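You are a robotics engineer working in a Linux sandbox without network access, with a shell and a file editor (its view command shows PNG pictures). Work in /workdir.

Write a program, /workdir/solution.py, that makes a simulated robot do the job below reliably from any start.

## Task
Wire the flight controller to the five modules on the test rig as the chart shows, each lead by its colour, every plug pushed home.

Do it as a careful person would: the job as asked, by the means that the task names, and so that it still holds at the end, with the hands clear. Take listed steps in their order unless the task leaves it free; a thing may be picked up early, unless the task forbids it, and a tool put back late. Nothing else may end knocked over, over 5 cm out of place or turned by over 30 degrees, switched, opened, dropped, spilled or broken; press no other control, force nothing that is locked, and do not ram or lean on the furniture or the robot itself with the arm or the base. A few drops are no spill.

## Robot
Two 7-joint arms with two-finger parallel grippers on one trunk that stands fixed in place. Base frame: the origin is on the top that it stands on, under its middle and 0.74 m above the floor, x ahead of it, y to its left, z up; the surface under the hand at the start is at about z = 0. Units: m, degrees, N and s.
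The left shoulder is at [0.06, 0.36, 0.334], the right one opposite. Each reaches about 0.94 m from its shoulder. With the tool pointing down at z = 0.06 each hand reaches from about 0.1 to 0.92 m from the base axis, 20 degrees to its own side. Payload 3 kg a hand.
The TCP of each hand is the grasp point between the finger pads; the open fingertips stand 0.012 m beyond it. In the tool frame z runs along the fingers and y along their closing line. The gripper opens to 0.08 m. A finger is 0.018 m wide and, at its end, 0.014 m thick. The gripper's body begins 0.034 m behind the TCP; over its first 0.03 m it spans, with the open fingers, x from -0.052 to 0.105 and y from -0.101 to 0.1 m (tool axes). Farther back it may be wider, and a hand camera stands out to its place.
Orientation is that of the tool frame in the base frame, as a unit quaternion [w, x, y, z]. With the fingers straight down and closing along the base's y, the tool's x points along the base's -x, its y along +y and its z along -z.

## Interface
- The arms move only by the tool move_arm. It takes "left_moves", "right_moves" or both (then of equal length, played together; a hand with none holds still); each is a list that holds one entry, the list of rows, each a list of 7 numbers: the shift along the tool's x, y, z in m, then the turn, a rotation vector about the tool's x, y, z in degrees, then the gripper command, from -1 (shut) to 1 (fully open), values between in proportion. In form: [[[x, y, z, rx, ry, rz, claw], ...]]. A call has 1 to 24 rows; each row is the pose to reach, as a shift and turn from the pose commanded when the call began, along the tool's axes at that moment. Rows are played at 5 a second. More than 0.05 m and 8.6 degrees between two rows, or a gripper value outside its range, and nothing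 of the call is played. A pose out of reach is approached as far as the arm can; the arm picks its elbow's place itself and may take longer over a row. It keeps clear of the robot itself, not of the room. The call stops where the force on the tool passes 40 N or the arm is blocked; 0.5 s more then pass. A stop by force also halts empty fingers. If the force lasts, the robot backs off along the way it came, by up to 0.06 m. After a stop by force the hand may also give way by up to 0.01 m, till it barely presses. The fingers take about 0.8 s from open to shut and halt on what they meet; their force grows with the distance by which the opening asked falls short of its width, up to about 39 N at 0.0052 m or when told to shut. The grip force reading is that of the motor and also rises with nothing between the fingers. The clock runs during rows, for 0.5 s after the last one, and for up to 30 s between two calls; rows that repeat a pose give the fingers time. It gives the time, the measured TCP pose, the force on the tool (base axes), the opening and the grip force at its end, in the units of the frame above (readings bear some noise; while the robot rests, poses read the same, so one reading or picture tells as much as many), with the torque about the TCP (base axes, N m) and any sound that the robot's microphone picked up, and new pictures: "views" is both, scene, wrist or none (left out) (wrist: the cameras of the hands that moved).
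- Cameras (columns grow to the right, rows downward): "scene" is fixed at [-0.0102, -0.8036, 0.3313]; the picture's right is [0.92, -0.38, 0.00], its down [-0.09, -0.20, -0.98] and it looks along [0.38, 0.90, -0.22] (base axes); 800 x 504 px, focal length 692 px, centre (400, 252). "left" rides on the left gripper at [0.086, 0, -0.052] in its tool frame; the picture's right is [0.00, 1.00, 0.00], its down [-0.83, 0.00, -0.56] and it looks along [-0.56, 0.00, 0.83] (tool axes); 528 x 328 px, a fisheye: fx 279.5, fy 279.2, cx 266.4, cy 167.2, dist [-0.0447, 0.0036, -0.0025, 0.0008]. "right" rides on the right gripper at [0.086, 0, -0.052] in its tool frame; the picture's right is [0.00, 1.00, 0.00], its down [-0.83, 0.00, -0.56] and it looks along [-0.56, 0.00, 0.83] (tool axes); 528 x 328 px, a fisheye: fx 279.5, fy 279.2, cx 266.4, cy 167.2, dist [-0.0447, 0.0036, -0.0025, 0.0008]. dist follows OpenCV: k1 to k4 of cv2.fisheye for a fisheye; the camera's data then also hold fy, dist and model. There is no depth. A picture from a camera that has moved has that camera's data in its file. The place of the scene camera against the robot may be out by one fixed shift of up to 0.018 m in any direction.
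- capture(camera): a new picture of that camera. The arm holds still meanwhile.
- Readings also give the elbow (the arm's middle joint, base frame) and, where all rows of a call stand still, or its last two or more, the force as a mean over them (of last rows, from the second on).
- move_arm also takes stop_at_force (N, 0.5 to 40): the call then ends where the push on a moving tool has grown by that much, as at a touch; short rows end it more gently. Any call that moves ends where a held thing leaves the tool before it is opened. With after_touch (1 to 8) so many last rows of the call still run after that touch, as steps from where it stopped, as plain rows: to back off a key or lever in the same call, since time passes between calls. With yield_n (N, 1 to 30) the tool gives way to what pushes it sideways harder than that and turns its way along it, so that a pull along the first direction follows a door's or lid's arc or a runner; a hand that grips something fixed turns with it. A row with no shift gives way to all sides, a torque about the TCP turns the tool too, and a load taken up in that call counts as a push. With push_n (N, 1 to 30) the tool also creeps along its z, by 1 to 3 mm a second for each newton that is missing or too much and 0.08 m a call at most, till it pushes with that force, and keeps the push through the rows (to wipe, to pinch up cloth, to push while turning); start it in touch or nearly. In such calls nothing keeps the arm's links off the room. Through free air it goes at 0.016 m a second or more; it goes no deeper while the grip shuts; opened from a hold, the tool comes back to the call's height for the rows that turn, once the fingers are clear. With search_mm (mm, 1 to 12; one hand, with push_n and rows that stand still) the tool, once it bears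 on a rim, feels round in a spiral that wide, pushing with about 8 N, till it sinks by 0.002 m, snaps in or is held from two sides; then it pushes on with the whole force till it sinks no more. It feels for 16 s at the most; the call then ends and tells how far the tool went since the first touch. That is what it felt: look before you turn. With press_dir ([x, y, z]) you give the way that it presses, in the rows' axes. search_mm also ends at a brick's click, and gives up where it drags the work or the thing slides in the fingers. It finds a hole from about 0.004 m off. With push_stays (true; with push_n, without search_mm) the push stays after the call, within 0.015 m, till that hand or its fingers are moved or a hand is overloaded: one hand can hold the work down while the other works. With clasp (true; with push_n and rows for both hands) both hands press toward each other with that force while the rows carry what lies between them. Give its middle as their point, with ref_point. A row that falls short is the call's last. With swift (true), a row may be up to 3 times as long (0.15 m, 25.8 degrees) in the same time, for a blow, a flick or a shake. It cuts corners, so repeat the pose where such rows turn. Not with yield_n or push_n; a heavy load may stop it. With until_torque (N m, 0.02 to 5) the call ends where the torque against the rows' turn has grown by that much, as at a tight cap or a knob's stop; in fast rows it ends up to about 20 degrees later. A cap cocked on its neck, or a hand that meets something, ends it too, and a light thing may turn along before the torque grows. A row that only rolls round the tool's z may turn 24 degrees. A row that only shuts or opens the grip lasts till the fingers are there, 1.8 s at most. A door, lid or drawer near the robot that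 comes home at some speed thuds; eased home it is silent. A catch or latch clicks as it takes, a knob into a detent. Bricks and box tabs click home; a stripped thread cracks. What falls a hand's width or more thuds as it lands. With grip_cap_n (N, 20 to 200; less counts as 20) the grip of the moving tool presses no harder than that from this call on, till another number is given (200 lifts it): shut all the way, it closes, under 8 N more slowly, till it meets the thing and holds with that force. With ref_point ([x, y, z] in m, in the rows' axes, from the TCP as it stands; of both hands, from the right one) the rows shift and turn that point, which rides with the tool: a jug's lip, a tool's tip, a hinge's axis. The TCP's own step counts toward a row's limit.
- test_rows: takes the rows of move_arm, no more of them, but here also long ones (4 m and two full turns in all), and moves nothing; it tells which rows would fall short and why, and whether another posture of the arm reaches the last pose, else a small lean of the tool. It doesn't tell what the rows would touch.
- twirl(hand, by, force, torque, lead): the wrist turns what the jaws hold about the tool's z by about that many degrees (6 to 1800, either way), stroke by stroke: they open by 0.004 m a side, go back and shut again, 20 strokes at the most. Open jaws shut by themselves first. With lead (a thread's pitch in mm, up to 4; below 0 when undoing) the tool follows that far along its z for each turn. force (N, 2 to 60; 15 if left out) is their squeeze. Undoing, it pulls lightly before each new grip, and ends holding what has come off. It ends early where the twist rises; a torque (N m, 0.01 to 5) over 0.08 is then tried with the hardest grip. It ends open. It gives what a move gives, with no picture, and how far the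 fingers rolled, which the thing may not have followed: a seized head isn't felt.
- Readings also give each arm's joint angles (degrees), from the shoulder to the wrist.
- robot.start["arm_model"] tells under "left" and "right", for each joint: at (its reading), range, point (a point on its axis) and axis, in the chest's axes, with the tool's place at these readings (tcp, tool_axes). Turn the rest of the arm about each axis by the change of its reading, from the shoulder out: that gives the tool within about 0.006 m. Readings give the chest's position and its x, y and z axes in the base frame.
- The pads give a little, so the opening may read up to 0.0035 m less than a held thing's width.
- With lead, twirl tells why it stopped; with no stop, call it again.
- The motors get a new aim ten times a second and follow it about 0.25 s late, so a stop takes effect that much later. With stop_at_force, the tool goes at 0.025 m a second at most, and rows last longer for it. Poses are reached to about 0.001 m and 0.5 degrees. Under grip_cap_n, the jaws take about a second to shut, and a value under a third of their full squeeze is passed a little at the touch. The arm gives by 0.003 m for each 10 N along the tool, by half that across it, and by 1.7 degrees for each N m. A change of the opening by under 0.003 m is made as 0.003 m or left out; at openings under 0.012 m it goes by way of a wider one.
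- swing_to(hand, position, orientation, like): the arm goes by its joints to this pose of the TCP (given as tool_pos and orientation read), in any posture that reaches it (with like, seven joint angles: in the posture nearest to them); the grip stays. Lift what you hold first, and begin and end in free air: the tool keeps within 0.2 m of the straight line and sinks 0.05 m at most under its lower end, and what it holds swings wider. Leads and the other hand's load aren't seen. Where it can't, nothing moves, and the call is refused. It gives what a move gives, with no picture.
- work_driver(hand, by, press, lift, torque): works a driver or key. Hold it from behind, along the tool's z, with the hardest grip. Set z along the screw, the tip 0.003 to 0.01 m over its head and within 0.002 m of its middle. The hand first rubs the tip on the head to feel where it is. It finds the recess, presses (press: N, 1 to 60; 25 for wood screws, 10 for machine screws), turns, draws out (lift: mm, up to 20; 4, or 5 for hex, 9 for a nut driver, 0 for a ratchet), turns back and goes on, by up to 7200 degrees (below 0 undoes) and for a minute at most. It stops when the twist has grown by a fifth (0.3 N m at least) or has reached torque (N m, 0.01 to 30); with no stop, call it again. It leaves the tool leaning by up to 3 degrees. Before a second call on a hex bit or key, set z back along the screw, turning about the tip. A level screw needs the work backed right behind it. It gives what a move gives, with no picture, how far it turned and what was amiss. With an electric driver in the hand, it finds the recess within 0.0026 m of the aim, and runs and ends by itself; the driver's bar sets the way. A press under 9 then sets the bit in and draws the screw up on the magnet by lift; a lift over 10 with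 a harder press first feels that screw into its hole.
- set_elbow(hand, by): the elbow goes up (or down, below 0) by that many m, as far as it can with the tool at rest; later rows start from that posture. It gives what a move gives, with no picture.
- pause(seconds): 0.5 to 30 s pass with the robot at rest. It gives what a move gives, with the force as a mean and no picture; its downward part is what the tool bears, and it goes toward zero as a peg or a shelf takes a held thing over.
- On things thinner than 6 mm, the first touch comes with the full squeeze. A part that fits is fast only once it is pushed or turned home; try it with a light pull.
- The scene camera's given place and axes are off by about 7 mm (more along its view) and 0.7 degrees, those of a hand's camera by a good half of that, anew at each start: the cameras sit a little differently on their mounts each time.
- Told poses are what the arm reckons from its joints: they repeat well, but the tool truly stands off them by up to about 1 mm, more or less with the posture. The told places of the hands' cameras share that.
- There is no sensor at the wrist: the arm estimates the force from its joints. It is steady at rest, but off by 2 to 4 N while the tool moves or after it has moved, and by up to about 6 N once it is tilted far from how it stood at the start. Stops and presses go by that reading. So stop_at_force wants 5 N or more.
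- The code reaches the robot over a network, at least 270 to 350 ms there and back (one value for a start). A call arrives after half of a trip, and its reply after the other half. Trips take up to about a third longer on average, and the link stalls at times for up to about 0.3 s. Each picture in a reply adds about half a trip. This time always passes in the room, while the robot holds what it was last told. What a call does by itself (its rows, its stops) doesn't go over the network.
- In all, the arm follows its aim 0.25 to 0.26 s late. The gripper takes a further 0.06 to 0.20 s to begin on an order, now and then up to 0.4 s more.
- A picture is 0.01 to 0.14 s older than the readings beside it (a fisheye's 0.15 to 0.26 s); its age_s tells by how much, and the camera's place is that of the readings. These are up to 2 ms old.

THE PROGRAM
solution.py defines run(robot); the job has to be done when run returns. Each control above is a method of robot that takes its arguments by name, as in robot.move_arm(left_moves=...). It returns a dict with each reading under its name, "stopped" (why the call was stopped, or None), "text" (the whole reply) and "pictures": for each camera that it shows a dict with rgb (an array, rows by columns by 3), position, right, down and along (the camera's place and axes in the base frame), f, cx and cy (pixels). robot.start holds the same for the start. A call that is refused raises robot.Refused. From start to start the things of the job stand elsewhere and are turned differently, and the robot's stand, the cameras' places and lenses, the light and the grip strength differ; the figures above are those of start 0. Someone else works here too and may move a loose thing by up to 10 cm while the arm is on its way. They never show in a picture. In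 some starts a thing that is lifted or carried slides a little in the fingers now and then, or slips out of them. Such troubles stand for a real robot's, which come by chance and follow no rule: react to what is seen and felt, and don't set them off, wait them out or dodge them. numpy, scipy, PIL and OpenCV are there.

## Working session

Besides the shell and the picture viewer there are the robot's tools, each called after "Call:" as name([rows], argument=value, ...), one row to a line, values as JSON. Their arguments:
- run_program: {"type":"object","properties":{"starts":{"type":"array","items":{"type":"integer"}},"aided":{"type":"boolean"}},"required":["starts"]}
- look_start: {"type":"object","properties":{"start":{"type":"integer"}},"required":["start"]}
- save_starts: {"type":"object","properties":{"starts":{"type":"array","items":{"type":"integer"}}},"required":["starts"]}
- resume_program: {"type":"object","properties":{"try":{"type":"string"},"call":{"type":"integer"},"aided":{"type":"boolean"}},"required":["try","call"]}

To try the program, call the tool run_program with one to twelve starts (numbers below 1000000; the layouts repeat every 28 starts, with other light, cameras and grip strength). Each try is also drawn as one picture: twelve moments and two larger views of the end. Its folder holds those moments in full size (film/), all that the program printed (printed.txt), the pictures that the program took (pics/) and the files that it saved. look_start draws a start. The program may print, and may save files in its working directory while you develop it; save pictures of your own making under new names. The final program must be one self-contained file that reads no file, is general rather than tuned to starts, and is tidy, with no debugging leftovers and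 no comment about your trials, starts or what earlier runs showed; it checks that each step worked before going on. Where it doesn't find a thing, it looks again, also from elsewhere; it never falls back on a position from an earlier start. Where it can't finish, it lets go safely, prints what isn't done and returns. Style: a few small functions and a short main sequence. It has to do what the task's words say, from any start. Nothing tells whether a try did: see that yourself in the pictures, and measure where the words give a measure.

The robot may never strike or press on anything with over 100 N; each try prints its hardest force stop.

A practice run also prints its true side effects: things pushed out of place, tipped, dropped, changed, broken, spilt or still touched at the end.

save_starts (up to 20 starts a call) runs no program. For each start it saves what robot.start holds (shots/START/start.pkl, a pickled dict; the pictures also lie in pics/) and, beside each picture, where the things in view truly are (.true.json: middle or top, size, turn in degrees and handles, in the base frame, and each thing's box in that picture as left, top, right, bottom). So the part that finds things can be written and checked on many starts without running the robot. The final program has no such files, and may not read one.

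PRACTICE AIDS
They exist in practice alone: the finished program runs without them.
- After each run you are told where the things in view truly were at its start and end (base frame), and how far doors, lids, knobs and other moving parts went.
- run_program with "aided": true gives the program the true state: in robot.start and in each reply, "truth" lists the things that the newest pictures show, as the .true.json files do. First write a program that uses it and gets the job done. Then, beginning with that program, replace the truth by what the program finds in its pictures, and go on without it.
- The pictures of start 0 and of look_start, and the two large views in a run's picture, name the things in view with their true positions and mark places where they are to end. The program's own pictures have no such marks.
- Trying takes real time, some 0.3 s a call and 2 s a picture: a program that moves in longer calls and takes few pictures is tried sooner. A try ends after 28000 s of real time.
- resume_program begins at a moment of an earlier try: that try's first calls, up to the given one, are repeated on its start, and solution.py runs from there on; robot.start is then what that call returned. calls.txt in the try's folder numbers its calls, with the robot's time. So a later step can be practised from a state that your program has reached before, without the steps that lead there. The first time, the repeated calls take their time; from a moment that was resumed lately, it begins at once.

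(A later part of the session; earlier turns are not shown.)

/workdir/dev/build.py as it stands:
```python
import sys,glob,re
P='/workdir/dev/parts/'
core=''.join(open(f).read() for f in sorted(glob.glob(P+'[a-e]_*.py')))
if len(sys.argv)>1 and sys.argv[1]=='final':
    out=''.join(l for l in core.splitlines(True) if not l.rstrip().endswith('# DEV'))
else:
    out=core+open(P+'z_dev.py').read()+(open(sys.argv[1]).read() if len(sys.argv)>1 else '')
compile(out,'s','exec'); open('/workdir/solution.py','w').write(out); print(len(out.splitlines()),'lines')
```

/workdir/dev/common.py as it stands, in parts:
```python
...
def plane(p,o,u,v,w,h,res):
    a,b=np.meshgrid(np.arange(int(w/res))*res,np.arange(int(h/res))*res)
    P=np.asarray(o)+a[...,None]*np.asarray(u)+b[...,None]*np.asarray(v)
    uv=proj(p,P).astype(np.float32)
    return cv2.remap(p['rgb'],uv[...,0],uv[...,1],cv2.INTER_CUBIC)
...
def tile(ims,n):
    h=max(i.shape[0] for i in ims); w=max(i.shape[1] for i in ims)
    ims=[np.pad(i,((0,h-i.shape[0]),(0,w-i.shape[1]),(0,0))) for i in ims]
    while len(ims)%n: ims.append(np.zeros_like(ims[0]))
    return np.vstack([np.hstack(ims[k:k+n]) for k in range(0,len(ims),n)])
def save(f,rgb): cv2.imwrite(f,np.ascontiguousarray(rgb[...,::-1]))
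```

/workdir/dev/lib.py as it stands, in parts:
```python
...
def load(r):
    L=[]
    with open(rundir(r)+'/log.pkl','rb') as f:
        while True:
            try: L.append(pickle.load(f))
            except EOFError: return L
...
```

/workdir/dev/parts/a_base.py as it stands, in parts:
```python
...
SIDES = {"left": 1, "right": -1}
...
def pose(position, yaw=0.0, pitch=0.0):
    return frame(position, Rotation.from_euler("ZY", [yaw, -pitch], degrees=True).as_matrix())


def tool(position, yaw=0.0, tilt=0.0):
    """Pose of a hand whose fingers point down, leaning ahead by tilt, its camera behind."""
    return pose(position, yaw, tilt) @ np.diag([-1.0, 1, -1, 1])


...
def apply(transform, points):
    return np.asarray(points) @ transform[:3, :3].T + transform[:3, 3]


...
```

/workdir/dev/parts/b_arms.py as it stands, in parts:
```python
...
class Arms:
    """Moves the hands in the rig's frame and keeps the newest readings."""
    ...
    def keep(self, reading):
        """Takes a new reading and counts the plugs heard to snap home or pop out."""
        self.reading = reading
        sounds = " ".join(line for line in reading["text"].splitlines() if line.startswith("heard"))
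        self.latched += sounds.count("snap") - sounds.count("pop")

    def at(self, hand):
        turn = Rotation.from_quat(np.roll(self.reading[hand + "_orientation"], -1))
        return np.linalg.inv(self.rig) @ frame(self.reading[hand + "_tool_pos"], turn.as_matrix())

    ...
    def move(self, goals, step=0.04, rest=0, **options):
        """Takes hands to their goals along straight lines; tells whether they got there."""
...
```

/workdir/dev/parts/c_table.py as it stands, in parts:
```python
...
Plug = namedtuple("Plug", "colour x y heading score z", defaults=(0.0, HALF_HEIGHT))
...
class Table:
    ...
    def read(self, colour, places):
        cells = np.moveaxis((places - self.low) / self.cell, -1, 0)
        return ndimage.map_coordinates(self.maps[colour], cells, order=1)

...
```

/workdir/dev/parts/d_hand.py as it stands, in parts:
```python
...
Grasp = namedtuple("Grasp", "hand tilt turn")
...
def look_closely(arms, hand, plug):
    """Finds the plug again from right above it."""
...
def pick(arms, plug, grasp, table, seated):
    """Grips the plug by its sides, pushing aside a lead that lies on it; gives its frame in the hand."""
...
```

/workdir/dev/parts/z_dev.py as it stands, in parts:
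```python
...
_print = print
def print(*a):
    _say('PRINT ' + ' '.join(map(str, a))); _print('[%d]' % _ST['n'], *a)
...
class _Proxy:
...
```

```bash
cd /workdir && for r in 28 30 45; do echo == $r; python3 dev/tl.py 015_start$r | cut -c1-330; done
```

```text
== 28
37 .......... L0 wrybg y(-147,-90,-3) y(-260,-60,-2) - L/4/0 crowd[0 0.06] !f [51>-264,-60,14 short3 F1,0,1]
59 .......... L0 wrybg g(-58,-200,-18) g(-220,-100,-9) - L/14/0
82 .......... L0 wrybg w(-128,-7,1) w(-110,-7,0) 6 L/12/0 SNAP8/-22.2
116 ......#... L1 wrybg w(-168,-136,-25) w(-110,-136,-12) 8 L/22/0 SNAP6/-14.3
149 ......#.#. L2 rybg r(-61,101,3) r(-110,101,2) 9~ L/0/0 SNAP7/-15.8 tests-3
186 ......#.## L3 rbyg r(-166,57,86) r(-110,-93,35) 4 L/12/0 SNAP7/-14.8
220 ....#.#.## L4 byg b(-37,4,-0) b(-130,24,-0) 3 R/22/0 crowd[0.31 0] !f [228>-50,11,29 short11 F-4,1,6] => something was in the way of the fi
235 ....#.#.## L4 byg b(-37,4,-1) b(-130,24,-0) 3 R/22/0 crowd[0.28 0] !f heard: pop [244>-48,9,19 short7 F-1,2,3] => something was in the way of the fi
251 ....#.#.## L3 byg b(-39,-2,-9) b(-120,18,-5) 3 p2.5
274 ......#.## L3 rbyg r(-60,45,52) r(-110,-35,26) 4 L/22/-25 held(0.9,5.85,5.4) !f feel4.15 held(0.15,1.05,-14) SNAP5/-18.3
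310 ....#.#.## L4 ybg y(-162,-102,-7) y(-210,-82,-3) 7 SWING L/12/0 crowd[0.15 0] !f feel2.38 SNAP5/-14.2
347 ....#.#### L5 ybg y(-83,-4,6) y(-200,-14,3) 2 SWING R/12/0 crowd[0 0.21] e0.01 !f [362>-55,105,75 short86 F-1,-6,0] !f [366>-79,23,130 short41 F4,0,-2] heard: pop heard: thud => the lead held the hand back.
372 ......#### L4 rybg r(-48,-107,-57) r(-110,-107,-28) 4 p2.7
396 ......#### L4 rbyg r(-65,-102,-25) r(-160,-92,-12) 4 L/12/0 SNAP6/-14
429 ....#.#### L5 ybg y(-11,-137,-0) y(-170,-107,-0) 2 => the yellow plug is no longer where
435 ....#.#### L5 ybg y(-11,-137,-0) y(-170,-107,-0) 2 => the yellow plug is no longer where
441 ....#.#### L5 gby g(-122,-133,20) g(-190,-103,10) 1 L/12/0 crowd[0.29 0.49] e0.025 !f [455>-55,185,75 short176 F5,-6,-2] !f [456>-90,12,22 short11 F6,-5,2] => the lead held the hand back.
464 ....#.#### L5 gyb g(-74,6,19) g(-180,-44,10) 1~ R/12/0 crowd[0.06 0.03] g18.1 held(1.5,8.85,23.8) nohole => the green plug has turned in the f
493 ....#.#### L5 gby g(-103,180,24) g(-110,80,12) 1~ p5.9
517 ....#.#### L5 ygb y(-11,-135,-1) y(-140,-135,-1) 2 => the yellow plug is no longer where
523 ....#.#### L5 ygb y(-13,-135,2) y(-140,-135,1) 2 p0.0 => the fingers did not close on the c
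541 ....#.#### L5 ygb y(-11,-136,-2) y(-140,-136,-1) 2 => the yellow plug is no longer where
547 ....#.#### L5 bgy b(-120,21,-7) b(-260,31,-4) 3 R/12/0 SNAP6/-16
579 ...##.#### L6 byg b(-187,249,61) b(-110,189,30) 0 SWING SWING => the blue lead offers no hold. tests-50
657 ...##.#### L6 byg b(-187,249,61) b(-110,189,30) 0 SWING SWING SWING => the blue lead offers no hold. tests-50
737 ...##.#### L6 byg b(-187,249,61) b(-110,189,30) 0 SWING => the blue lead offers no hold. tests-20
771 ...##.#### L6 byg b(-186,250,62) b(-110,190,31) 0 SWING SWING SWING => the blue lead offers no hold. tests-50
851 ...##.#### L6 byg b(-186,249,61) b(-110,189,30) 0 SWING SWING SWING => the blue lead offers no hold. tests-50
931 ...##.#### L6 byg b(-187,249,61) b(-110,189,30) 0 SWING => the blue lead offers no hold. tests-20
965 ...##.#### L6 gyb g(-67,120,4) g(-110,100,2) 1~ R/12/0 g18.1 held(1.65,8.85,-17.6) !f feel0.22 !f feel0.75 !f feel-0.158 !f feel0.557 SNAP26/-11.5
1053 .#.##.#### L7 gyb g(-82,-141,-53) g(-180,-31,-26) 5 SWING L/22/12 crowd[0.37 0.24] e-0.025 !f [1070>-55,-15,75 short28 F2,-4,1] => the lead held the hand back.
1079 .#.##.#### L7 gby g(-87,-77,-51) g(-180,-27,-26) 5 L/12/12 crowd[0 0.4] g18.1 !f [1091>-120,-75,75 short14 F6,-3,-1] => the lead held the hand back.
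1100 .#.##.#### L7 => Not plugged in: GPS module, CAM, R
== 30
 SWING
39 .......... L0 gywrb b(-115,144,-0) b(-190,154,-0) - R/4/0
61 .......... L0 gywrb r(-92,96,-5) r(-220,96,-3) - L/4/0
83 .......... L0 gwyrb w(-91,54,9) w(-240,44,4) - L/4/0
105 .......... L0 gywrb g(-102,-166,-7) g(-110,-146,-4) 1~ L/12/0 SNAP6/-13.1
139 .#........ L1 gywrb g(-187,-154,-86) g(-130,-34,-35) 5 L/12/0 SNAP6/-12.9
172 .#...#.... L2 wyrb y(-136,-87,-36) y(-160,-47,-18) - L/4/0 crowd[0.09 0] !f [187>-164,-46,14 short4 F0,0,1]
195 .#...#.... L2 wyrb w(-70,-45,17) w(-110,-65,8) 8~ L/4/0 tests-12
236 .#...#.... L2 wyrb w(-110,-65,15) w(-110,-65,7) 8~ L/4/0 tests-12
277 .#...#.... L2 wyrb w(-109,-65,15) w(-110,-65,7) 8~ p2.0
301 .#...#.... L2 ywrb y(-145,36,38) y(-110,36,19) 2 L/12/0 crowd[0.08 0.09] SNAP5/-11.7
332 .##..#.... L3 ywrb y(-129,-25,-54) y(-160,-25,-27) 7 L/12/0 g13.3 => the fingers did not close on the y
350 .##..#.... L3 ywrb y(-130,-25,-54) y(-160,-25,-27) 7 L/12/0 g13.3 => the fingers did not close on the y
368 .##..#.... L3 ywrb y(-130,-26,-54) y(-160,-26,-27) 7 p4.8
392 .##..#.... L3 rwyb r(-194,82,-45) r(-260,132,-22) 9~ R/12/25 crowd[0.18 0.27] !reach(s at the shoulder)) [414>-170,-267,75 short79 F1,0,0] !stopped in row 1 (right hand): the arm was blocked (arm nea [418>-168,-186,80 short13 F4,0,-1] !stopped in row 1 (right hand): the arm was blocked (arm nea [419>-156,-186,80 short10 F2,-
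426 ..#..#.... L3 yrw y(-163,-46,-136) y(-160,-36,-35) 7 !reach(s at the shoulder)) [427>-50,-46,220 short685 F0,0,-1] L/0/0 !!56N [435>-164,-39,80 short65 F0,1,-2] !f [436>-120,-48,96 short16 F0,3,2] => something was in the way of the fi !reach(s at the shoulder)) [441>-30,350,260 short364 F-2,0,0] !reach(s at the shoulder)) [4
442 .##..#.... L3 rbwy r(-159,164,63) r(-200,74,32) 4 !reach(s at the shoulder)) [443>-164,780,330 short747 F0,1,1] !reach(s at the shoulder)) [458>-50,164,220 short109 F0,1,0] L/12/0 SNAP5/-7.1 !reach(s at the shoulder)) [488>-30,350,260 short293 F0,0,0] !reach(s at the shoulder)) [489>-30,120,260 short63 F1,2,0] tests-12
489 .##.##.... L4 rwyb r(-162,-179,-44) r(-110,-179,-22) 9 !reach(s at the shoulder)) [490>-164,780,330 short689 F-1,1,1] !reach(s at the shoulder)) [505>-50,-179,220 short262 F-1,2,0] !reach(s at the shoulder)) [520>-50,-179,220 short239 F-1,2,0] !reach(s at the shoulder)) [535>-164,780,330 short694 F1,1,1] !reach(s at the shou
555 .##.##.... L4 rbwy r(-161,-180,-44) r(-110,-180,-22) 9 !reach(s at the shoulder)) [556>-164,780,330 short819 F-1,1,3] !reach(s at the shoulder)) [571>-50,-180,220 short148 F-1,2,1] !reach(s at the shoulder)) [586>-50,-180,220 short136 F-1,1,0] !reach(s at the shoulder)) [601>-164,780,330 short805 F0,2,0] !reach(s at the shou
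621 .##.##.... L4 rwby r(-161,-180,-44) r(-110,-180,-22) 9 !reach(s at the shoulder)) [622>-50,-180,220 short116 F-1,3,1] !reach(meet the other arm) [625>-112,-180,150 short52 F0,2,0] => the red plug is no longer where it !reach(s at the shoulder)) [626>-30,350,260 short457 F0,0,0] !reach(s at the shoulder)) [627>-30,120,260 sho
627 .##.##.... L4 rwby r(-161,-179,-44) r(-110,-179,-22) 9 !reach(s at the shoulder)) [628>-164,780,330 short820 F-2,1,0] !reach(s at the shoulder)) [643>-50,-179,220 short147 F-1,3,0] !reach(s at the shoulder)) [658>-50,-179,220 short134 F-2,2,0] !reach(s at the shoulder)) [673>-164,780,330 short806 F0,0,0] !reach(s at the shou
693 .##.##.... L4 rwby r(-154,-177,-35) r(-110,-177,-17) 9 !reach(s at the shoulder)) [694>-164,780,330 short818 F-2,2,1] !reach(s at the shoulder)) [709>-50,-177,220 short146 F0,2,1] !reach(s at the shoulder)) [724>-50,-177,220 short134 F0,3,0] !reach(s at the shoulder)) [739>-164,780,330 short804 F0,1,0] !reach(s at the should
759 .##.##.... L4 rwby r(-161,-180,-44) r(-110,-170,-22) 9 !reach(s at the shoulder)) [760>-50,-180,220 short115 F0,2,1] !reach(meet the other arm) [763>-111,-180,150 short52 F0,0,4] => the red plug is no longer where it !reach(s at the shoulder)) [764>-30,350,260 short457 F0,0,1] !reach(s at the shoulder)) [765>-30,120,260 shor
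765 .##.##.... L4 ybrw b(-162,21,-55) b(-230,111,-27) - !reach(s at the shoulder)) [766>-164,780,330 short820 F0,0,0] !reach(s at the shoulder)) [781>-50,20,220 short59 F0,0,1] L/4/0 crowd[0.43 0.27] !f [795>-233,112,14 short3 F2,0,0] !reach(s at the shoulder)) [802>-30,350,260 short207 F0,0,2] !reach(s at the shoulder)) [803>-3
803 .##.##.... L4 yrbw y(-182,-11,-96) y(-180,-11,-35) 7 !reach(s at the shoulder)) [804>-50,-11,220 short141 F0,1,2] L/12/0 crowd[0 0.28] !f [816>-55,-135,75 short132 F1,0,1] !f [817>-149,-41,22 short6 F-1,0,1] !!42N [822>-60,-41,220 short145 F0,0,0] => the lead held the hand back. !reach(s at the shoulder)) [824>-30,350,260 sh
825 .##.##.... L4 yrw y(-146,-48,-47) y(-160,-18,-24) 7 !reach(s at the shoulder)) [826>-50,-47,220 short115 F0,3,1] !!43N [831>-165,-27,80 short67 F0,0,0] !f [832>-117,-42,101 short7 F0,3,0] => something was in the way of the fi !reach(s at the shoulder)) [837>-30,350,260 short355 F0,0,0] !reach(s at the shoulder)) [838>-30,120
838 .##.##.... L4 rbwy r(-163,-94,-40) r(-120,-104,-20) 9 !reach(s at the shoulder)) [839>-164,780,330 short741 F0,1,0] !reach(s at the shoulder)) [854>-50,-93,220 short134 F1,2,1] !reach(s at the shoulder)) [869>-50,-93,220 short122 F2,2,1] !reach(s at the shoulder)) [884>-164,780,330 short726 F0,1,1] !reach(s at the shoulder))
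930 .##.##.... L4 rbwy r(-163,-94,-39) r(-120,-104,-20) 9 !reach(s at the shoulder)) [931>-164,780,330 short753 F0,0,1] !reach(s at the shoulder)) [946>-50,-93,220 short123 F0,0,2] !reach(s at the shoulder)) [961>-50,-93,220 short113 F0,1,1] !reach(s at the shoulder)) [976>-164,780,330 short735 F0,2,1] !reach(s at the shoulder))
1022 .##.##.... L4 rbwy r(-163,-94,-40) r(-120,-104,-20) 9 !reach(s at the shoulder)) [1023>-50,-94,220 short88 F-1,2,0] !reach(s at the shoulder)) [1038>-164,780,330 short849 F0,1,2] !reach(s at the shoulder)) [1041>-113,-94,150 short122 F2,0,0] !reach(s at the shoulder)) [1052>-50,-97,220 short187 F2,0,0] => the red lead offer
1054 .##.##.... L4 yrbw y(-151,-47,-57) y(-160,-37,-28) 7 !reach(s at the shoulder)) [1055>-50,-46,220 short45 F-1,1,1] L/12/0 !!51N [1060>-151,-42,80 short50 F-1,1,0] => something was in the way of the fi !reach(s at the shoulder)) [1065>-30,350,260 short367 F1,0,1] !reach(s at the shoulder)) [1066>-30,120,260 short121 F-1,2,1]
1066 .##.##.... L4 yrbw y(-149,-48,-53) y(-150,-48,-27) 7 !reach(s at the shoulder)) [1067>-164,-580,330 short254 F1,-1,-1] SWING L/12/0 !!40N held(0.3,0.3,14.8) nohole nohole nohole !f feel-10.8 held(-0.45,-7.8,6.4) nohole heard: thud => the yellow plug has turned in the 
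1101 .##.##.... L4 bwry b(-114,246,-1) b(-130,246,-0) 0 R/25/0 SNAP6/-8.4
1133 ###.##.... L5 bwry b(-223,104,-76) b(-240,124,-35) 3 R/12/0 SNAP6/-14.2
1166 ######.... L6 => Not plugged in: VTX, CAMERA, VIDEO
== 45
37 .......... L0 ywrbg w(-57,-29,2) w(-200,-29,1) - L/4/0 !f [51>-204,-29,14 short1 F-2,0,2]
59 .......... L0 ywrbg w(-51,72,-1) w(-190,42,-1) - L/14/0 !f [73>-196,41,15 short0 F0,0,1]
81 .......... L0 ywrbg g(-103,-135,-13) g(-230,-35,-7) - L/4/0 !f [96>-234,-34,14 short7 F0,0,2]
104 .......... L0 ywrbg y(-143,-191,4) y(-110,-181,2) 7 L/12/0 SNAP8/-20.2
138 .......#.. L1 ywrbg y(-152,-59,40) y(-140,-59,20) 2 L/12/0 crowd[0.01 0] SNAP6/-19
171 ..#....#.. L2 wrbg w(-174,-37,10) w(-260,-17,5) 8 L/22/0 SNAP6/-14.6
203 ..#....##. L3 wrbg w(-175,42,65) w(-180,12,32) 6 L/12/0 SNAP6/-10.1
236 ..#...###. L4 rbg r(-142,92,-30) r(-150,82,-15) 9~ L/12/0 SNAP7/-22.1 tests-12
287 ..#...#### L5 rbg r(-205,0,88) r(-130,-30,35) 4 L/0/0 crowd[0.06 0] !f feel4.83 held(-0,4.05,-2.4) SNAP6/-20.9 tests-3
326 ..#.#.#### L6 bg b(-25,-3,-9) b(-170,-3,-4) 3 SWING p0.0 => the fingers did not close on the c
346 ..#.#.#### L6 bg b(-25,-4,-16) b(-170,-4,-8) 3 SWING p0.0 => the fingers did not close on the c
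366 ..#.#.#### L6 bg b(-25,-3,-10) b(-170,-3,-5) 3 SWING p0.0 => the fingers did not close on the c
386 ..#.#.#### L6 gb g(-132,-90,9) g(-170,-90,4) 1 L/12/0 crowd[0.4 0] e-0.035 g3.2 => the fingers did not close on the g
405 ..#.#.#### L6 gb g(-146,-134,50) g(-140,-144,25) 1 L/12/0 SNAP6/-13.8
438 .##.#.#### L7 gb g(-122,-139,-71) g(-180,-39,-35) 5 L/12/0 crowd[0.6 0] SNAP6/-14.7
470 .##.###### L8 b b(-201,233,79) b(-130,233,35) 3 R/12/0 SNAP5/-10.7
501 .######### L9
503 .######### L9 b b(-25,4,-3) b(-200,4,-1) 0 !f [512>-84,0,12 short6 F0,-1,6] => something was in the way of the fi
519 .######### L9 b b(-31,-3,-115) b(-200,-13,-35) 0 !f [528>-83,0,12 short6 F0,0,2] => something was in the way of the fi
535 .######### L9 b b(-32,-1,-115) b(-210,-1,-35) 0 !f [544>-112,-2,12 short6 F0,0,4] => something was in the way of the fi
551 .######### L9 b b(-32,-1,-115) b(-210,-1,-35) 0 !f [560>-87,-2,12 short6 F1,-2,2] => something was in the way of the fi
567 .######### L9 b b(-32,-2,-112) b(-210,-2,-35) 0 !f [576>-82,-2,12 short7 F0,0,5] => something was in the way of the fi
583 .######### L9 b b(-32,-3,-115) b(-210,-3,-35) 0 !f [592>-116,-3,12 short6 F0,0,4] => something was in the way of the fi
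599 .######### L9 b b(-31,-2,-108) b(-200,-12,-35) 0 !f [608>-107,-3,12 short6 F0,0,4] => something was in the way of the fi
615 .######### L9 b b(-32,-1,-115) b(-210,-1,-35) 0 !f [624>-112,-3,12 short6 F0,-1,4] => something was in the way of the fi
631 .######### L9 b b(-32,-1,-114) b(-210,-1,-35) 0 !f [640>-111,-3,12 short6 F-2,0,4] => something was in the way of the fi
647 .######### L9 b b(-32,-1,-114) b(-210,-1,-35) 0 p2.6 !f [658>-156,-3,16 short34 F0,1,1] => the lead held the hand back.
666 .######### L9 b b(-34,1,-124) b(-210,1,-35) 0 !f [675>-84,-1,12 short7 F3,0,5] => something was in the way of the fi
682 .######### L9 b b(-34,1,-122) b(-210,1,-35) 0 !f [691>-99,-2,12 short3 F0,0,3] => something was in the way of the fi
698 .######### L9 b b(-34,-0,-126) b(-200,-10,-35) 0 !f [707>-111,-4,12 short5 F0,0,5] => something was in the way of the fi
714 .######### L9 b b(-34,-0,-127) b(-200,-0,-35) 0 !f [723>-111,-5,12 short4 F1,0,1] => something was in the way of the fi
730 .######### L9 b b(-34,0,-122) b(-200,0,-35) 0 p2.3 !f [744>-260,42,75 short119 F9,2,-3] !!46N [750>-60,-1,220 short52 F5,0,-12] => the lead held the hand back.
753 .######### L9 => Not plugged in: GPS module.
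```

```bash
cd /workdir && ls shots/0 shots/0/pics; cat dev/common.py | head -40; python3 - <<'E'
import sys; sys.path.insert(0,'dev')
import common as C, pickle, numpy as np
ims=[pickle.load(open(f'shots/{s}/start.pkl','rb'))['pictures']['scene']['rgb'] for s in (0,2,9,17)]
C.save('pics/a.png',C.tile(ims,2))
E
cat shots/0/pics/*scene*.true.json | head -c 2500
```

```text
shots/0:
pics
start.pkl

shots/0/pics:
000_left.json
000_left.png
000_left.true.json
000_right.json
000_right.png
000_right.true.json
000_scene.json
000_scene.png
000_scene.true.json
import pickle, numpy as np, cv2, json, glob
def proj(p, P):
    P=np.asarray(P,float); d=P-np.asarray(p['position'])
    x=d@np.asarray(p['right']); y=d@np.asarray(p['down']); z=d@np.asarray(p['along'])
    if p.get('model')=='fisheye':
        r=np.hypot(x,y)+1e-12; th=np.arctan2(r,z); k=p['dist']
        td=th*(1+k[0]*th**2+k[1]*th**4+k[2]*th**6+k[3]*th**8)
        return np.stack([p['cx']+p['f']*td*x/r, p['cy']+p['fy']*td*y/r],-1)
    return np.stack([p['cx']+p['f']*x/z, p['cy']+p['f']*y/z],-1)
def plane(p,o,u,v,w,h,res):
    a,b=np.meshgrid(np.arange(int(w/res))*res,np.arange(int(h/res))*res)
    P=np.asarray(o)+a[...,None]*np.asarray(u)+b[...,None]*np.asarray(v)
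    uv=proj(p,P).astype(np.float32)
    return cv2.remap(p['rgb'],uv[...,0],uv[...,1],cv2.INTER_CUBIC)
def truth(s):
    T={}
    for f in glob.glob(f'/workdir/shots/{s}/pics/*.true.json'):
        for t in json.load(open(f))['things']:
            T[(t['name'],tuple(t['centre']))]=t
    return list(T.values())
def loadpic(f):
    p=json.load(open(f.replace('.png','.json')))
    for k in ('position','right','down','along','dist'):
        if k in p: p[k]=np.array(p[k])
    p['rgb']=cv2.imread(f)[...,::-1].copy()
    return p
def tile(ims,n):
    h=max(i.shape[0] for i in ims); w=max(i.shape[1] for i in ims)
    ims=[np.pad(i,((0,h-i.shape[0]),(0,w-i.shape[1]),(0,0))) for i in ims]
    while len(ims)%n: ims.append(np.zeros_like(ims[0]))
    return np.vstack([np.hstack(ims[k:k+n]) for k in range(0,len(ims),n)])
def save(f,rgb): cv2.imwrite(f,np.ascontiguousarray(rgb[...,::-1]))
{"time_s": 0.0, "things": [{"name": "yellow lead", "centre": [0.162, -0.032, 0.003], "corners": [[0.116, 0.013, 0.002], [0.101, -0.066, 0.002], [0.25, -0.09, 0.007], [0.257, 0.014, 0.007]], "top_z": 0.007, "box": [328, 348, 373, 392]}, {"name": "yellow plug", "centre": [0.277, 0.013, 0.007], "size": [0.018, 0.014, 0.044], "yaw": -94.0, "tilt": 90, "foot_top_z": [0.0, 0.014], "box": [350, 340, 383, 356]}, {"name": "yellow plug", "centre": [0.27, -0.091, 0.007], "size": [0.018, 0.014, 0.044], "yaw": -94.0, "tilt": 90, "foot_top_z": [0.0, 0.014], "box": [372, 368, 409, 386]}, {"name": "blue plug", "centre": [0.259, 0.156, 0.007], "size": [0.018, 0.014, 0.044], "yaw": -68.0, "tilt": 90, "foot_top_z": [0.0, 0.014], "box": [327, 312, 337, 324]}, {"name": "red lead", "centre": [0.237, 0.146, 0.003], "corners": [[0.326, 0.204, 0.007], [0.182, 0.182, 0.002], [0.178, 0.108, 0.002], [0.332, 0.1, 0.007]], "top_z":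 0.007, "box": [327, 304, 381, 336]}, {"name": "red plug", "centre": [0.346, 0.205, 0.007], "size": [0.018, 0.014, 0.044], "yaw": -87.0, "tilt": 90, "foot_top_z": [0.0, 0.014], "box": [353, 297, 380, 309]}, {"name": "red plug", "centre": [0.352, 0.101, 0.007], "size": [0.018, 0.014, 0.044], "yaw": -86.0, "tilt": 90, "foot_top_z": [0.0, 0.014], "box": [380, 314, 408, 328]}, {"name": "green lead", "centre": [0.236, -0.216, 0.003], "corners": [[0.193, -0.165, 0.002], [0.175, -0.238, 0.002], [0.309, -0.293, 0.007], [0.34, -0.194, 0.007]], "top_z": 0.007, "box": [331, 399, 504, 462]}, {"name": "green plug", "centre": [0.359, -0.2, 0.007], "size": [0.018, 0.014, 0.044], "yaw": -107.0, "tilt": 90, "foot_top_z": [0.0, 0.014], "box": [481, 391, 521, 410]}, {"name": "green plug", "centre": [0.328, -0.299, 0.007], "size": [0.018, 0.014, 0.044], "yaw": -107.0, "tilt": 90, "foot_top_z": [0.0, 0.014], "box": [503, 436, 550, 458]}, {"name": "white lead", "centre": [0.254, -0.047, 0.009], "corners": [[0.328, 0.023, 0.007], [0.196, -0.017, 0.011], [0.221, -0.103, 0.005], [0.353, -0.078, 0.007]], "top_z": 0.021, "box": [328, 336, 447, 392]}, {"name": "white plug", "centre": [0.348, 0.028, 0.007], "size": [0.018, 0.014, 0.044], "yaw": -76.0, "tilt": 90, "foot_top_z": [0.0, 0.014], "box": [397, 329, 425, 345]}, {"name": "white plug", "centre": [0.372, -0.073, 0.007], "size": [0.018, 0.014, 0.044], "yaw": -76.0, "tilt": 90, "foot_top_z": [0.0, 0.014], "box": [445, 350, 475, 368]}, {"name": "wiring chart", "centre": [0.619, 0.0, 0.133], "size": [0.42, 0.193, 0.265], "yaw": -90.0, 
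```

View /workdir/pics/a.png

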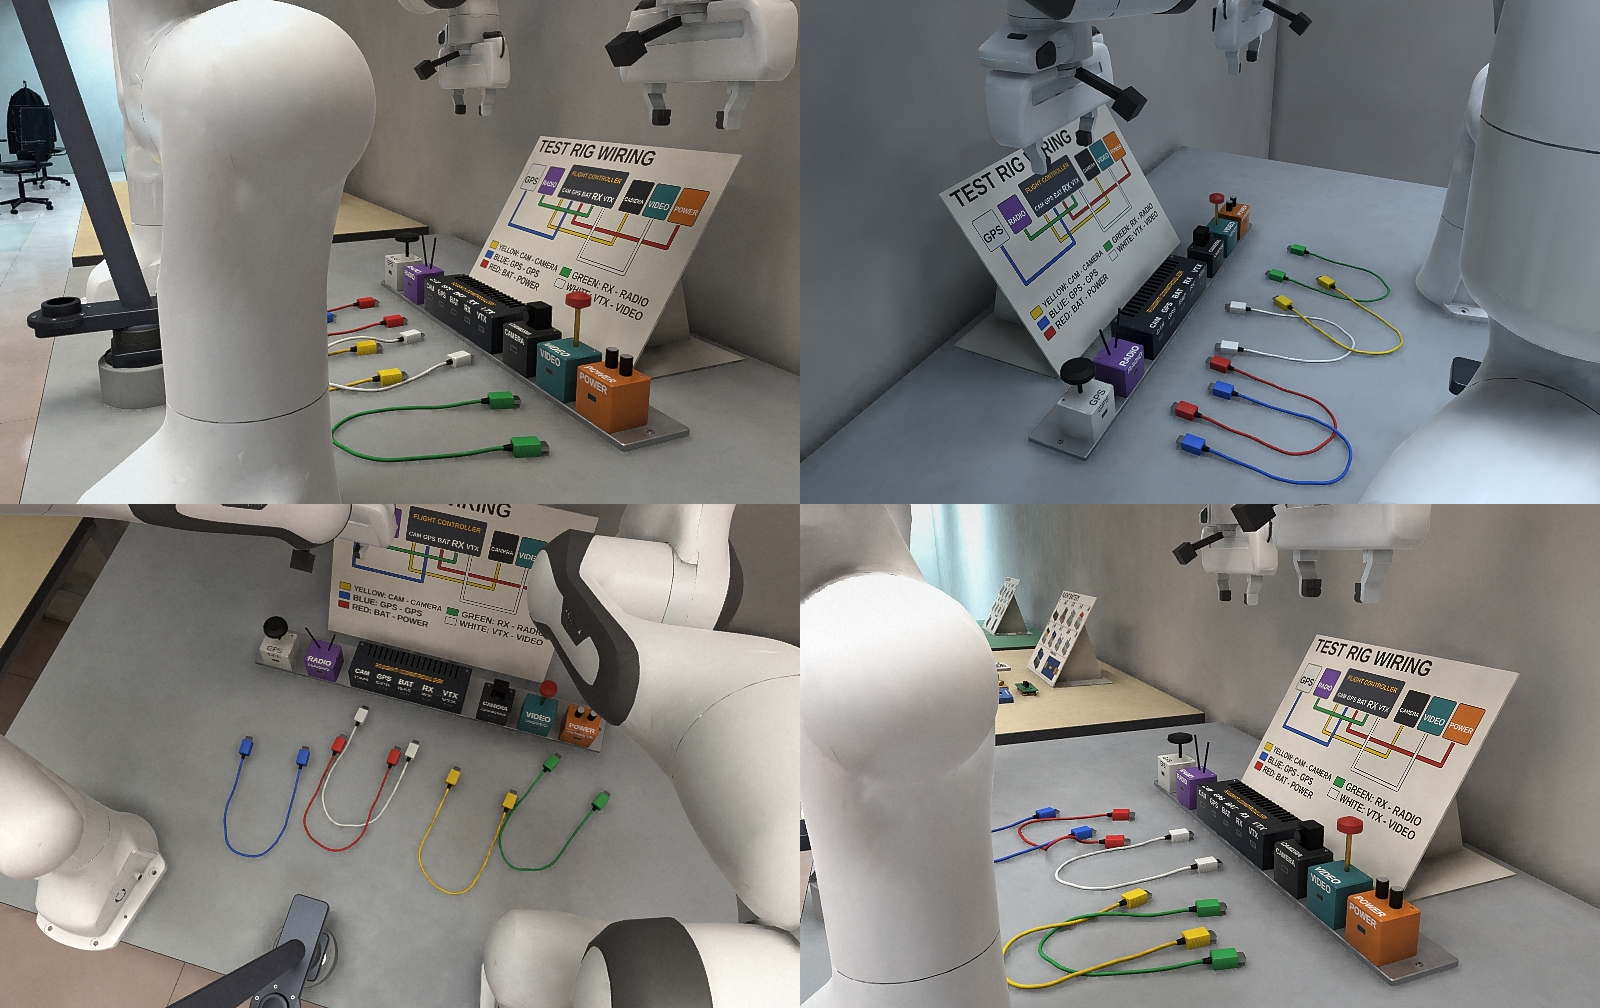

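```bash
cd /workdir && python3 - <<'E'
import sys; sys.path.insert(0,'dev')
import common as C, pickle, numpy as np, cv2
ims=[]
for s in (2,9,5,11,20,23):
    st=pickle.load(open(f'shots/{s}/start.pkl','rb'))
    p=st['pictures']['scene']
    print(s,np.round(p['position'],2))
    res=0.003
    im=C.plane(p,[1.0,1.2,0],[0,-1,0],[-1,0,0],2.4,1.2,res)
    for y in np.arange(-1,1.01,0.2):
        u=int((1.2-y)/res); cv2.line(im,(u,0),(u,399),(255,0,255),1); cv2.putText(im,'%.1f'%y,(u+2,12),0,.4,(255,255,0))
    for x in np.arange(0,0.9,0.2):
        v=int((1-x)/res); cv2.line(im,(0,v),(799,v),(255,0,255),1); cv2.putText(im,'%.1f'%x,(2,v-2),0,.4,(255,255,0))
    ims.append(im)
C.save('pics/a.png',C.tile(ims,2))
E
```

```text
2 [0.14 0.63 0.59]
9 [-0.02 -0.16  0.99]
5 [0.09 0.75 0.37]
11 [-0.05 -0.11  1.  ]
20 [ 0.17 -0.86  0.44]
23 [0.09 0.85 0.44]
```

View /workdir/pics/a.png

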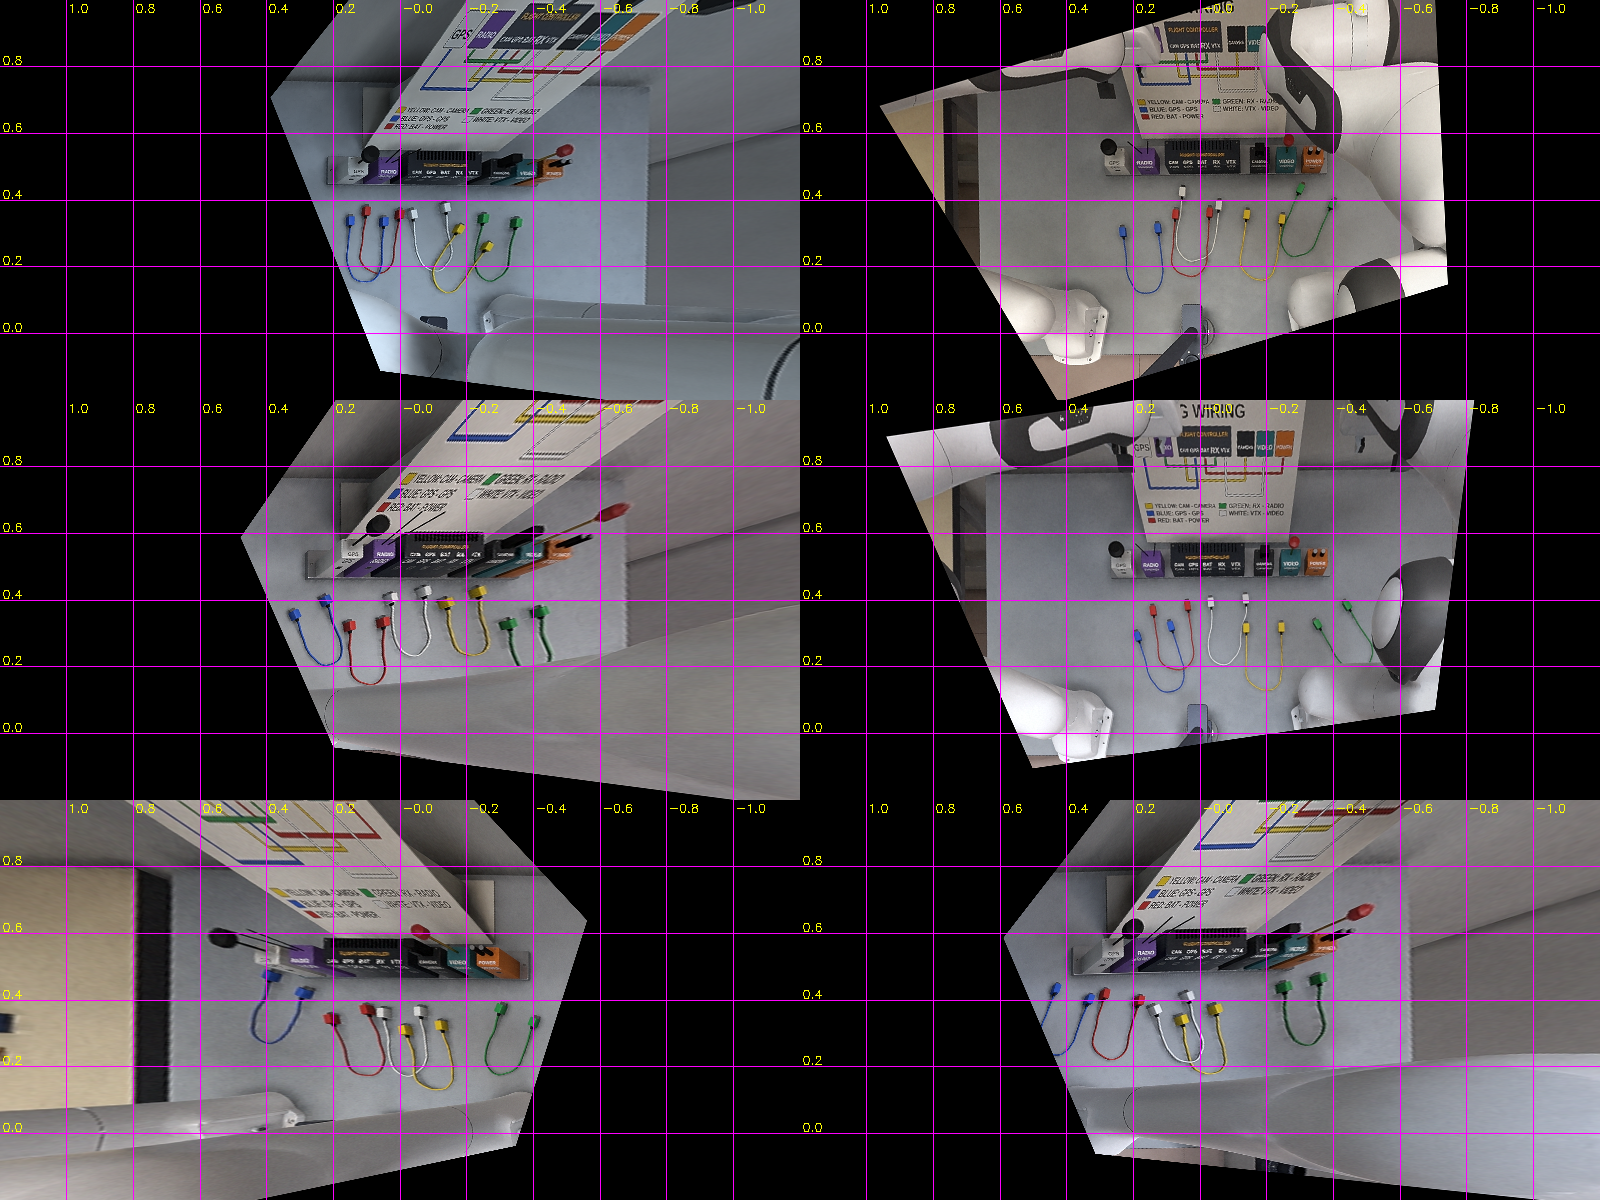

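```bash
cd /workdir && cat dev/x_look.py; head -12 runs/015_start37/notes.txt | cut -c1-420; sed -n 30,42p runs/015_start37/calls.txt | cut -c1-150; cp -r dev/parts dev/parts_v3; cp solution.py dev/solution_v3.py
```

```text
def run(robot):
    arms = Arms(robot)
    w = robot.start['left_grip_width']; arms.openings['left'] = w
    robot.capture(camera='scene'); robot.capture(camera='left')
    p = arms.at('left')[:3, 3]
    arms.look({'right': pose([p[0] - 0.02, p[1] - 0.3, 0.13], 90, 50) @ np.diag([-1.0, 1, -1, 1])})
    for _ in range(3):
        arms.shift('left', [0, 0, 0.025], step=0.005, stop_at_force=10)
        _print(arms.at('left')[:3, 3], arms.force('left'), arms.reading['stopped'])
        robot.capture(camera='scene'); robot.capture(camera='right')
    robot.capture(camera='left')
  2 rough place:[0.471 -0.0504] x:0.34 y:-0.05
 11 calibrated values:[-5.36 -0.901 22.6 2.66 -0.811 -1.39 5.06 -1.18 -3.65 0 0 0 0 0 0] counts:left:27 total:27
 14 calibrated values:[-0.0137 0.0118 0.316 2.8 -0.731 -1.43 5.42 -1.77 -3.83 0 0 0 0 0 0] counts:left:36 total:36
 25 calibrated values:[-0.474 0.865 1.03 3.6 -1 -1.7 5.26 -1.69 -4.59 -0.555 0.251 -4.86 -3.01 -6.32 2.61] counts:left:36 right:24 total:60
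 28 calibrated values:[-0.0754 0.0672 0.156 3.66 -1.05 -1.74 5.22 -1.67 -4.68 -0.867 0.485 -4.63 -2.01 -5.1 2.12] counts:left:36 right:33 total:69
 34 chart colours:(blue green yellow blue red green white yellow white red)
 37 survey outs:(None None None None None None None None None None) latched:0 J:-1 8 34 118 11 79 29 | 0 -5 -4 133 -3 81 -3 t:87
 37 options order:wrybg cost:13.9 step:(y(-121,-97,-7 s1.36) y(-200,-67,-4 s0.00) None False) loose:(r(-117,113,-7 s1.35) r(-112,12,-7 s1.28) y(-121,-97,-7 s1.36) y(-135,-201,-10 s1.31) g(-46,-255,-25 s1.31) g(-92,-349,-26 s1.26) b(-168,269,4 s1.32) b(-158,166,7 s1.32) w(-51,91,-8 s1.30) w(-92,-14,-1 s1.29))
 42 close plugs:(y(-119,-97,-8 s1.40)) plug:y(-121,-97,-7 s1.36)
 42 pick grasp:left/4/0 gap:0.0015 entry:0 crowd:[0 0]
 47 gripped width:0.0173 plug:y(-119,-97,-8 s1.40) grasp:left/4/0 J:47 38 12 118 -26 23 73
 59 survey outs:(None None None None None None None None None None) latched:0 J:20 7 11 118 14 80 26 | -7 -5 2 133 -2 81 -4 t:136
30 72.6 s move_arm
31 73.7 s move_arm
32 74.9 s set_elbow
33 76.0 s set_elbow
34 78.3 s move_arm
35 80.2 s move_arm
36 83.9 s move_arm
37 87.0 s move_arm
38 91.7 s move_arm
39 93.2 s set_elbow
40 94.5 s set_elbow
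41 94.8 s test_rows
42 96.9 s move_arm
```

```bash
cd /workdir && python3 - <<'E'
exec(open('dev/lib.py').read())
lay=pickle.load(open('dev/lay.pkl','rb'))
print(type(lay),len(lay)); x=lay[0] if isinstance(lay,list) else list(lay.values())[0]
print(type(x), [type(a) for a in x] if isinstance(x,(list,tuple)) else x.keys())
E
cat dev/t6.py | head -30; python3 -c "
import pickle,numpy as np
for s in range(28):
    p=pickle.load(open(f'/workdir/shots/{s}/start.pkl','rb'))['pictures']['scene']; print(s,np.round(p['position'],2),end='; ')"
```

```text
<class 'dict'> 28
<class 'tuple'> [<class 'float'>, <class 'float'>, <class 'list'>]
exec(open('/workdir/dev/lib.py').read())
WIR='blue green yellow blue red green white yellow white red'.split()
LAY=pickle.load(open('/workdir/dev/lay.pkl','rb'))
class Fake(Table):
    def __init__(s,P):
        s.low=np.array([-.36,-.62]); s.cell=.0015; s.P=P; s.maps={c:np.zeros((294,827),np.float32) for c in LEADS}
        px=lambda q:((np.array(q)-s.low)/s.cell)[...,::-1].round().astype(np.int32)
        for c in LEADS:
            ps=[p for p in P if p.colour==c]
            for p in ps: cv2.fillPoly(s.maps[c],[px(laid(p[1:4],np.array([[.013,.009],[.013,-.009],[-.013,-.009],[-.013,.009]]))[0])],1)
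            if len(ps)==2:
                a,b=(laid(p[1:4],np.array([[-.015,0],[-.23,0]]))[0] for p in ps); t=np.linspace(0,1,40)[:,None]
                cv2.polylines(s.maps[c],[px((1-t)**3*a[0]+3*t*(1-t)**2*a[1]+3*t*t*(1-t)*b[1]+t**3*b[0])],False,1,3)
    def plugs(s,c): return [p for p in s.P if p.colour==c]
for s,(face,yc,P) in LAY.items():
    P=[Plug(*p) for p in P]; seated=set(); out=[]; t0=time.time()
    sh=np.array([[.06-face,.36-yc],[.06-face,-.36-yc]])
    for _ in range(25):
        pl=Planner(Fake(P),sh,WIR,seated)
        if not pl.loose: break
        st=pl.next_step(Counter()); P.remove(st.plug)
        if st.socket is None:
            P.append(st.spot); out.append('%s(%d,%d>%d,%d)'%(st.plug.colour[0],*(np.array([st.plug.x,st.plug.y,st.spot.x,st.spot.y])*100).round()))
        else:
            out.append(st.plug.colour[0].upper()+str(st.socket)+'~'*int(st.lane)); seated|={i for i,c in enumerate(WIR) if c==st.plug.colour}; P=[p for p in P if p.colour!=st.plug.colour]
    print(s,' '.join(out),'%.1f'%(time.time()-t0))
0 [-0.01 -0.8   0.33]; 1 [0.18 0.73 0.5 ]; 2 [0.14 0.63 0.59]; 3 [ 0.05 -0.89  0.36]; 4 [ 0.15 -0.87  0.38]; 5 [0.09 0.75 0.37]; 6 [0.07 0.08 1.01]; 7 [0.12 0.08 1.  ]; 8 [0.13 0.68 0.77]; 9 [-0.02 -0.16  0.99]; 10 [ 0.12 -0.89  0.32]; 11 [-0.05 -0.11  1.  ]; 12 [-0.05 -0.11  1.36]; 13 [ 0.03 -0.86  0.47]; 14 [ 0.09 -0.04  1.02]; 15 [ 0.09 -0.86  0.37]; 16 [ 0.07 -0.03  1.03]; 17 [ 0.07 -0.84  0.39]; 18 [0.11 0.7  0.35]; 19 [0.07 0.79 0.31]; 20 [ 0.17 -0.86  0.44]; 21 [ 0.01 -0.09  0.99]; 22 [ 0.14 -0.02  1.05]; 23 [0.09 0.85 0.44]; 24 [ 0.13 -0.08  1.05]; 25 [ 0.12 -0.97  0.36]; 26 [ 0.03 -0.9   0.34]; 27 [0.02 0.07 1.01]; 
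```

```bash
cd /workdir && cat > dev/mkx.py <<'E'
# usage: mkx.py RUN exp.py : builds solution with an experiment that knows that run's calibration
exec(open('/workdir/dev/lib.py').read())
import subprocess
l=[l for l in load(sys.argv[1]) if l['tag']=='calibrated'][-1]
head='''
def resumed(robot):
    arms = Arms(_Proxy(robot)); arms.rig = np.array(%r); arms.mounts = {k: np.array(v) for k, v in %r.items()}
    return arms
WIRING = 'blue green yellow blue red green white yellow white red'.split()
def plug_truth(arms, colour, camera='scene'):
    d = arms.robot.capture(camera=camera); T = d.get('truth'); T = T['things'] if isinstance(T, dict) else T
    out = []
    for t in T or []:
        if t['name'] == colour + ' plug':
            p = apply(np.linalg.inv(arms.rig), t['centre']) * 1000
            out.append('(%%d,%%d,%%d yaw%%s tilt%%s z%%s)' %% (*p, t.get('yaw'), t.get('tilt'), t.get('foot_top_z')))
    return ' '.join(out)
'''%(l['rig'].tolist(),{k:v.tolist() for k,v in l['mounts'].items()})
open('/tmp/x.py','w').write(head+open(sys.argv[2]).read())
subprocess.run(['python3','/workdir/dev/build.py','/tmp/x.py'])
E
cat > dev/x_lift.py <<'E'
def swing(arms, hand, goal):
    side, place = SIDES[hand], arms.rig @ goal
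    dx, dy = apply(place, [0, 0, -0.2])[:2] - [0.06, 0.36 * side]
    turn = -side * np.degrees(np.arctan2(dy, dx)); yaw = np.degrees(np.arctan2(-place[0, 1], place[1, 1]))
    t = arms.reading['clock']
    arms.keep(arms.robot.swing_to(hand=hand, position=place[:3, 3].tolist(), orientation=np.roll(Rotation.from_matrix(place[:3, :3]).as_quat(), 1).tolist(),
        like=[turn, -10, 0, 125, 0, 60, turn + side * yaw]))
    _print('swing', hand, np.round(arms.reading[hand + '_joint angles']), 'dt %.1f' % (arms.reading['clock'] - t), arms.reading['stopped'])
def run(robot):
    arms = resumed(robot); h = 'left'
    def J(tag): _print(_ST['n'], tag, np.round(arms.reading[h + '_joint angles']).astype(int), np.round(arms.at(h)[:3, 3], 3), plug_truth(arms, 'blue'))
    swing(arms, 'right', tool([-0.1, -0.55, 0.3]))
    swing(arms, h, tool([-0.1, 0.166, 0.22]))
    plug, table = look_closely(arms, h, Plug('blue', -0.158, 0.166, 7))
    held = pick(arms, plug, Grasp(h, 12, 0), table, set())
    J('picked')
    arms.move({h: tool([-0.15, 0.16, 0.08], 0, 12)}); 
    arms.move({h: tool([-0.15, 0.2, 0.3], 0, 12)}); J('half')
    arms.move({h: tool([-0.15, 0.25, 0.47], 0, 12)}); J('up'); arms.robot.pause(seconds=2); J('rest')
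    # diagonal landing
    for (x, y), yaw, end in (((-0.15, 0.3), -50, (-0.06, 0.065)), ((-0.15, 0.3), -70, (-0.06, 0.065)), ((-0.27, 0.5), 0, (0.1, 0.5)), ((-0.1, 0.3), -150, (-0.06, 0.065))):
        d = pose([0, 0, 0], yaw)[:3, 0]; at = np.array([x, y, 0])
        arms.move({h: tool(at + 0.06 * d + [0, 0, 0.47], yaw, 12)}); arms.robot.pause(seconds=2); J('over %s %s %s' % (x, y, yaw))
        arms.move({h: tool(at + 0.06 * d + [0, 0, 0.40], yaw, 12)}, step=0.02); J(' 40')
        arms.move({h: tool(at + 0.12 * d + [0, 0, 0.34], yaw, 12)}, step=0.02); J(' 34')
        arms.move({h: tool(at + 0.17 * d + [0, 0, 0.27], yaw, 12)}, step=0.02); J(' 27')
        if yaw < -100: arms.move({h: tool([-0.2, 0.13, 0.17], -75, 12)}, step=0.02)
        arms.move({h: tool([*end, 0.075], 0, 12)}, step=0.02); J(' end')
        arms.move({h: tool([x + 0.02, y - 0.03, 0.38], 0, 12)})
        arms.move({h: tool([x + 0.02, y - 0.03, 0.47], 0, 12)})
E
python3 dev/mkx.py 015_start37 dev/x_lift.py
```

```text
1150 lines
```

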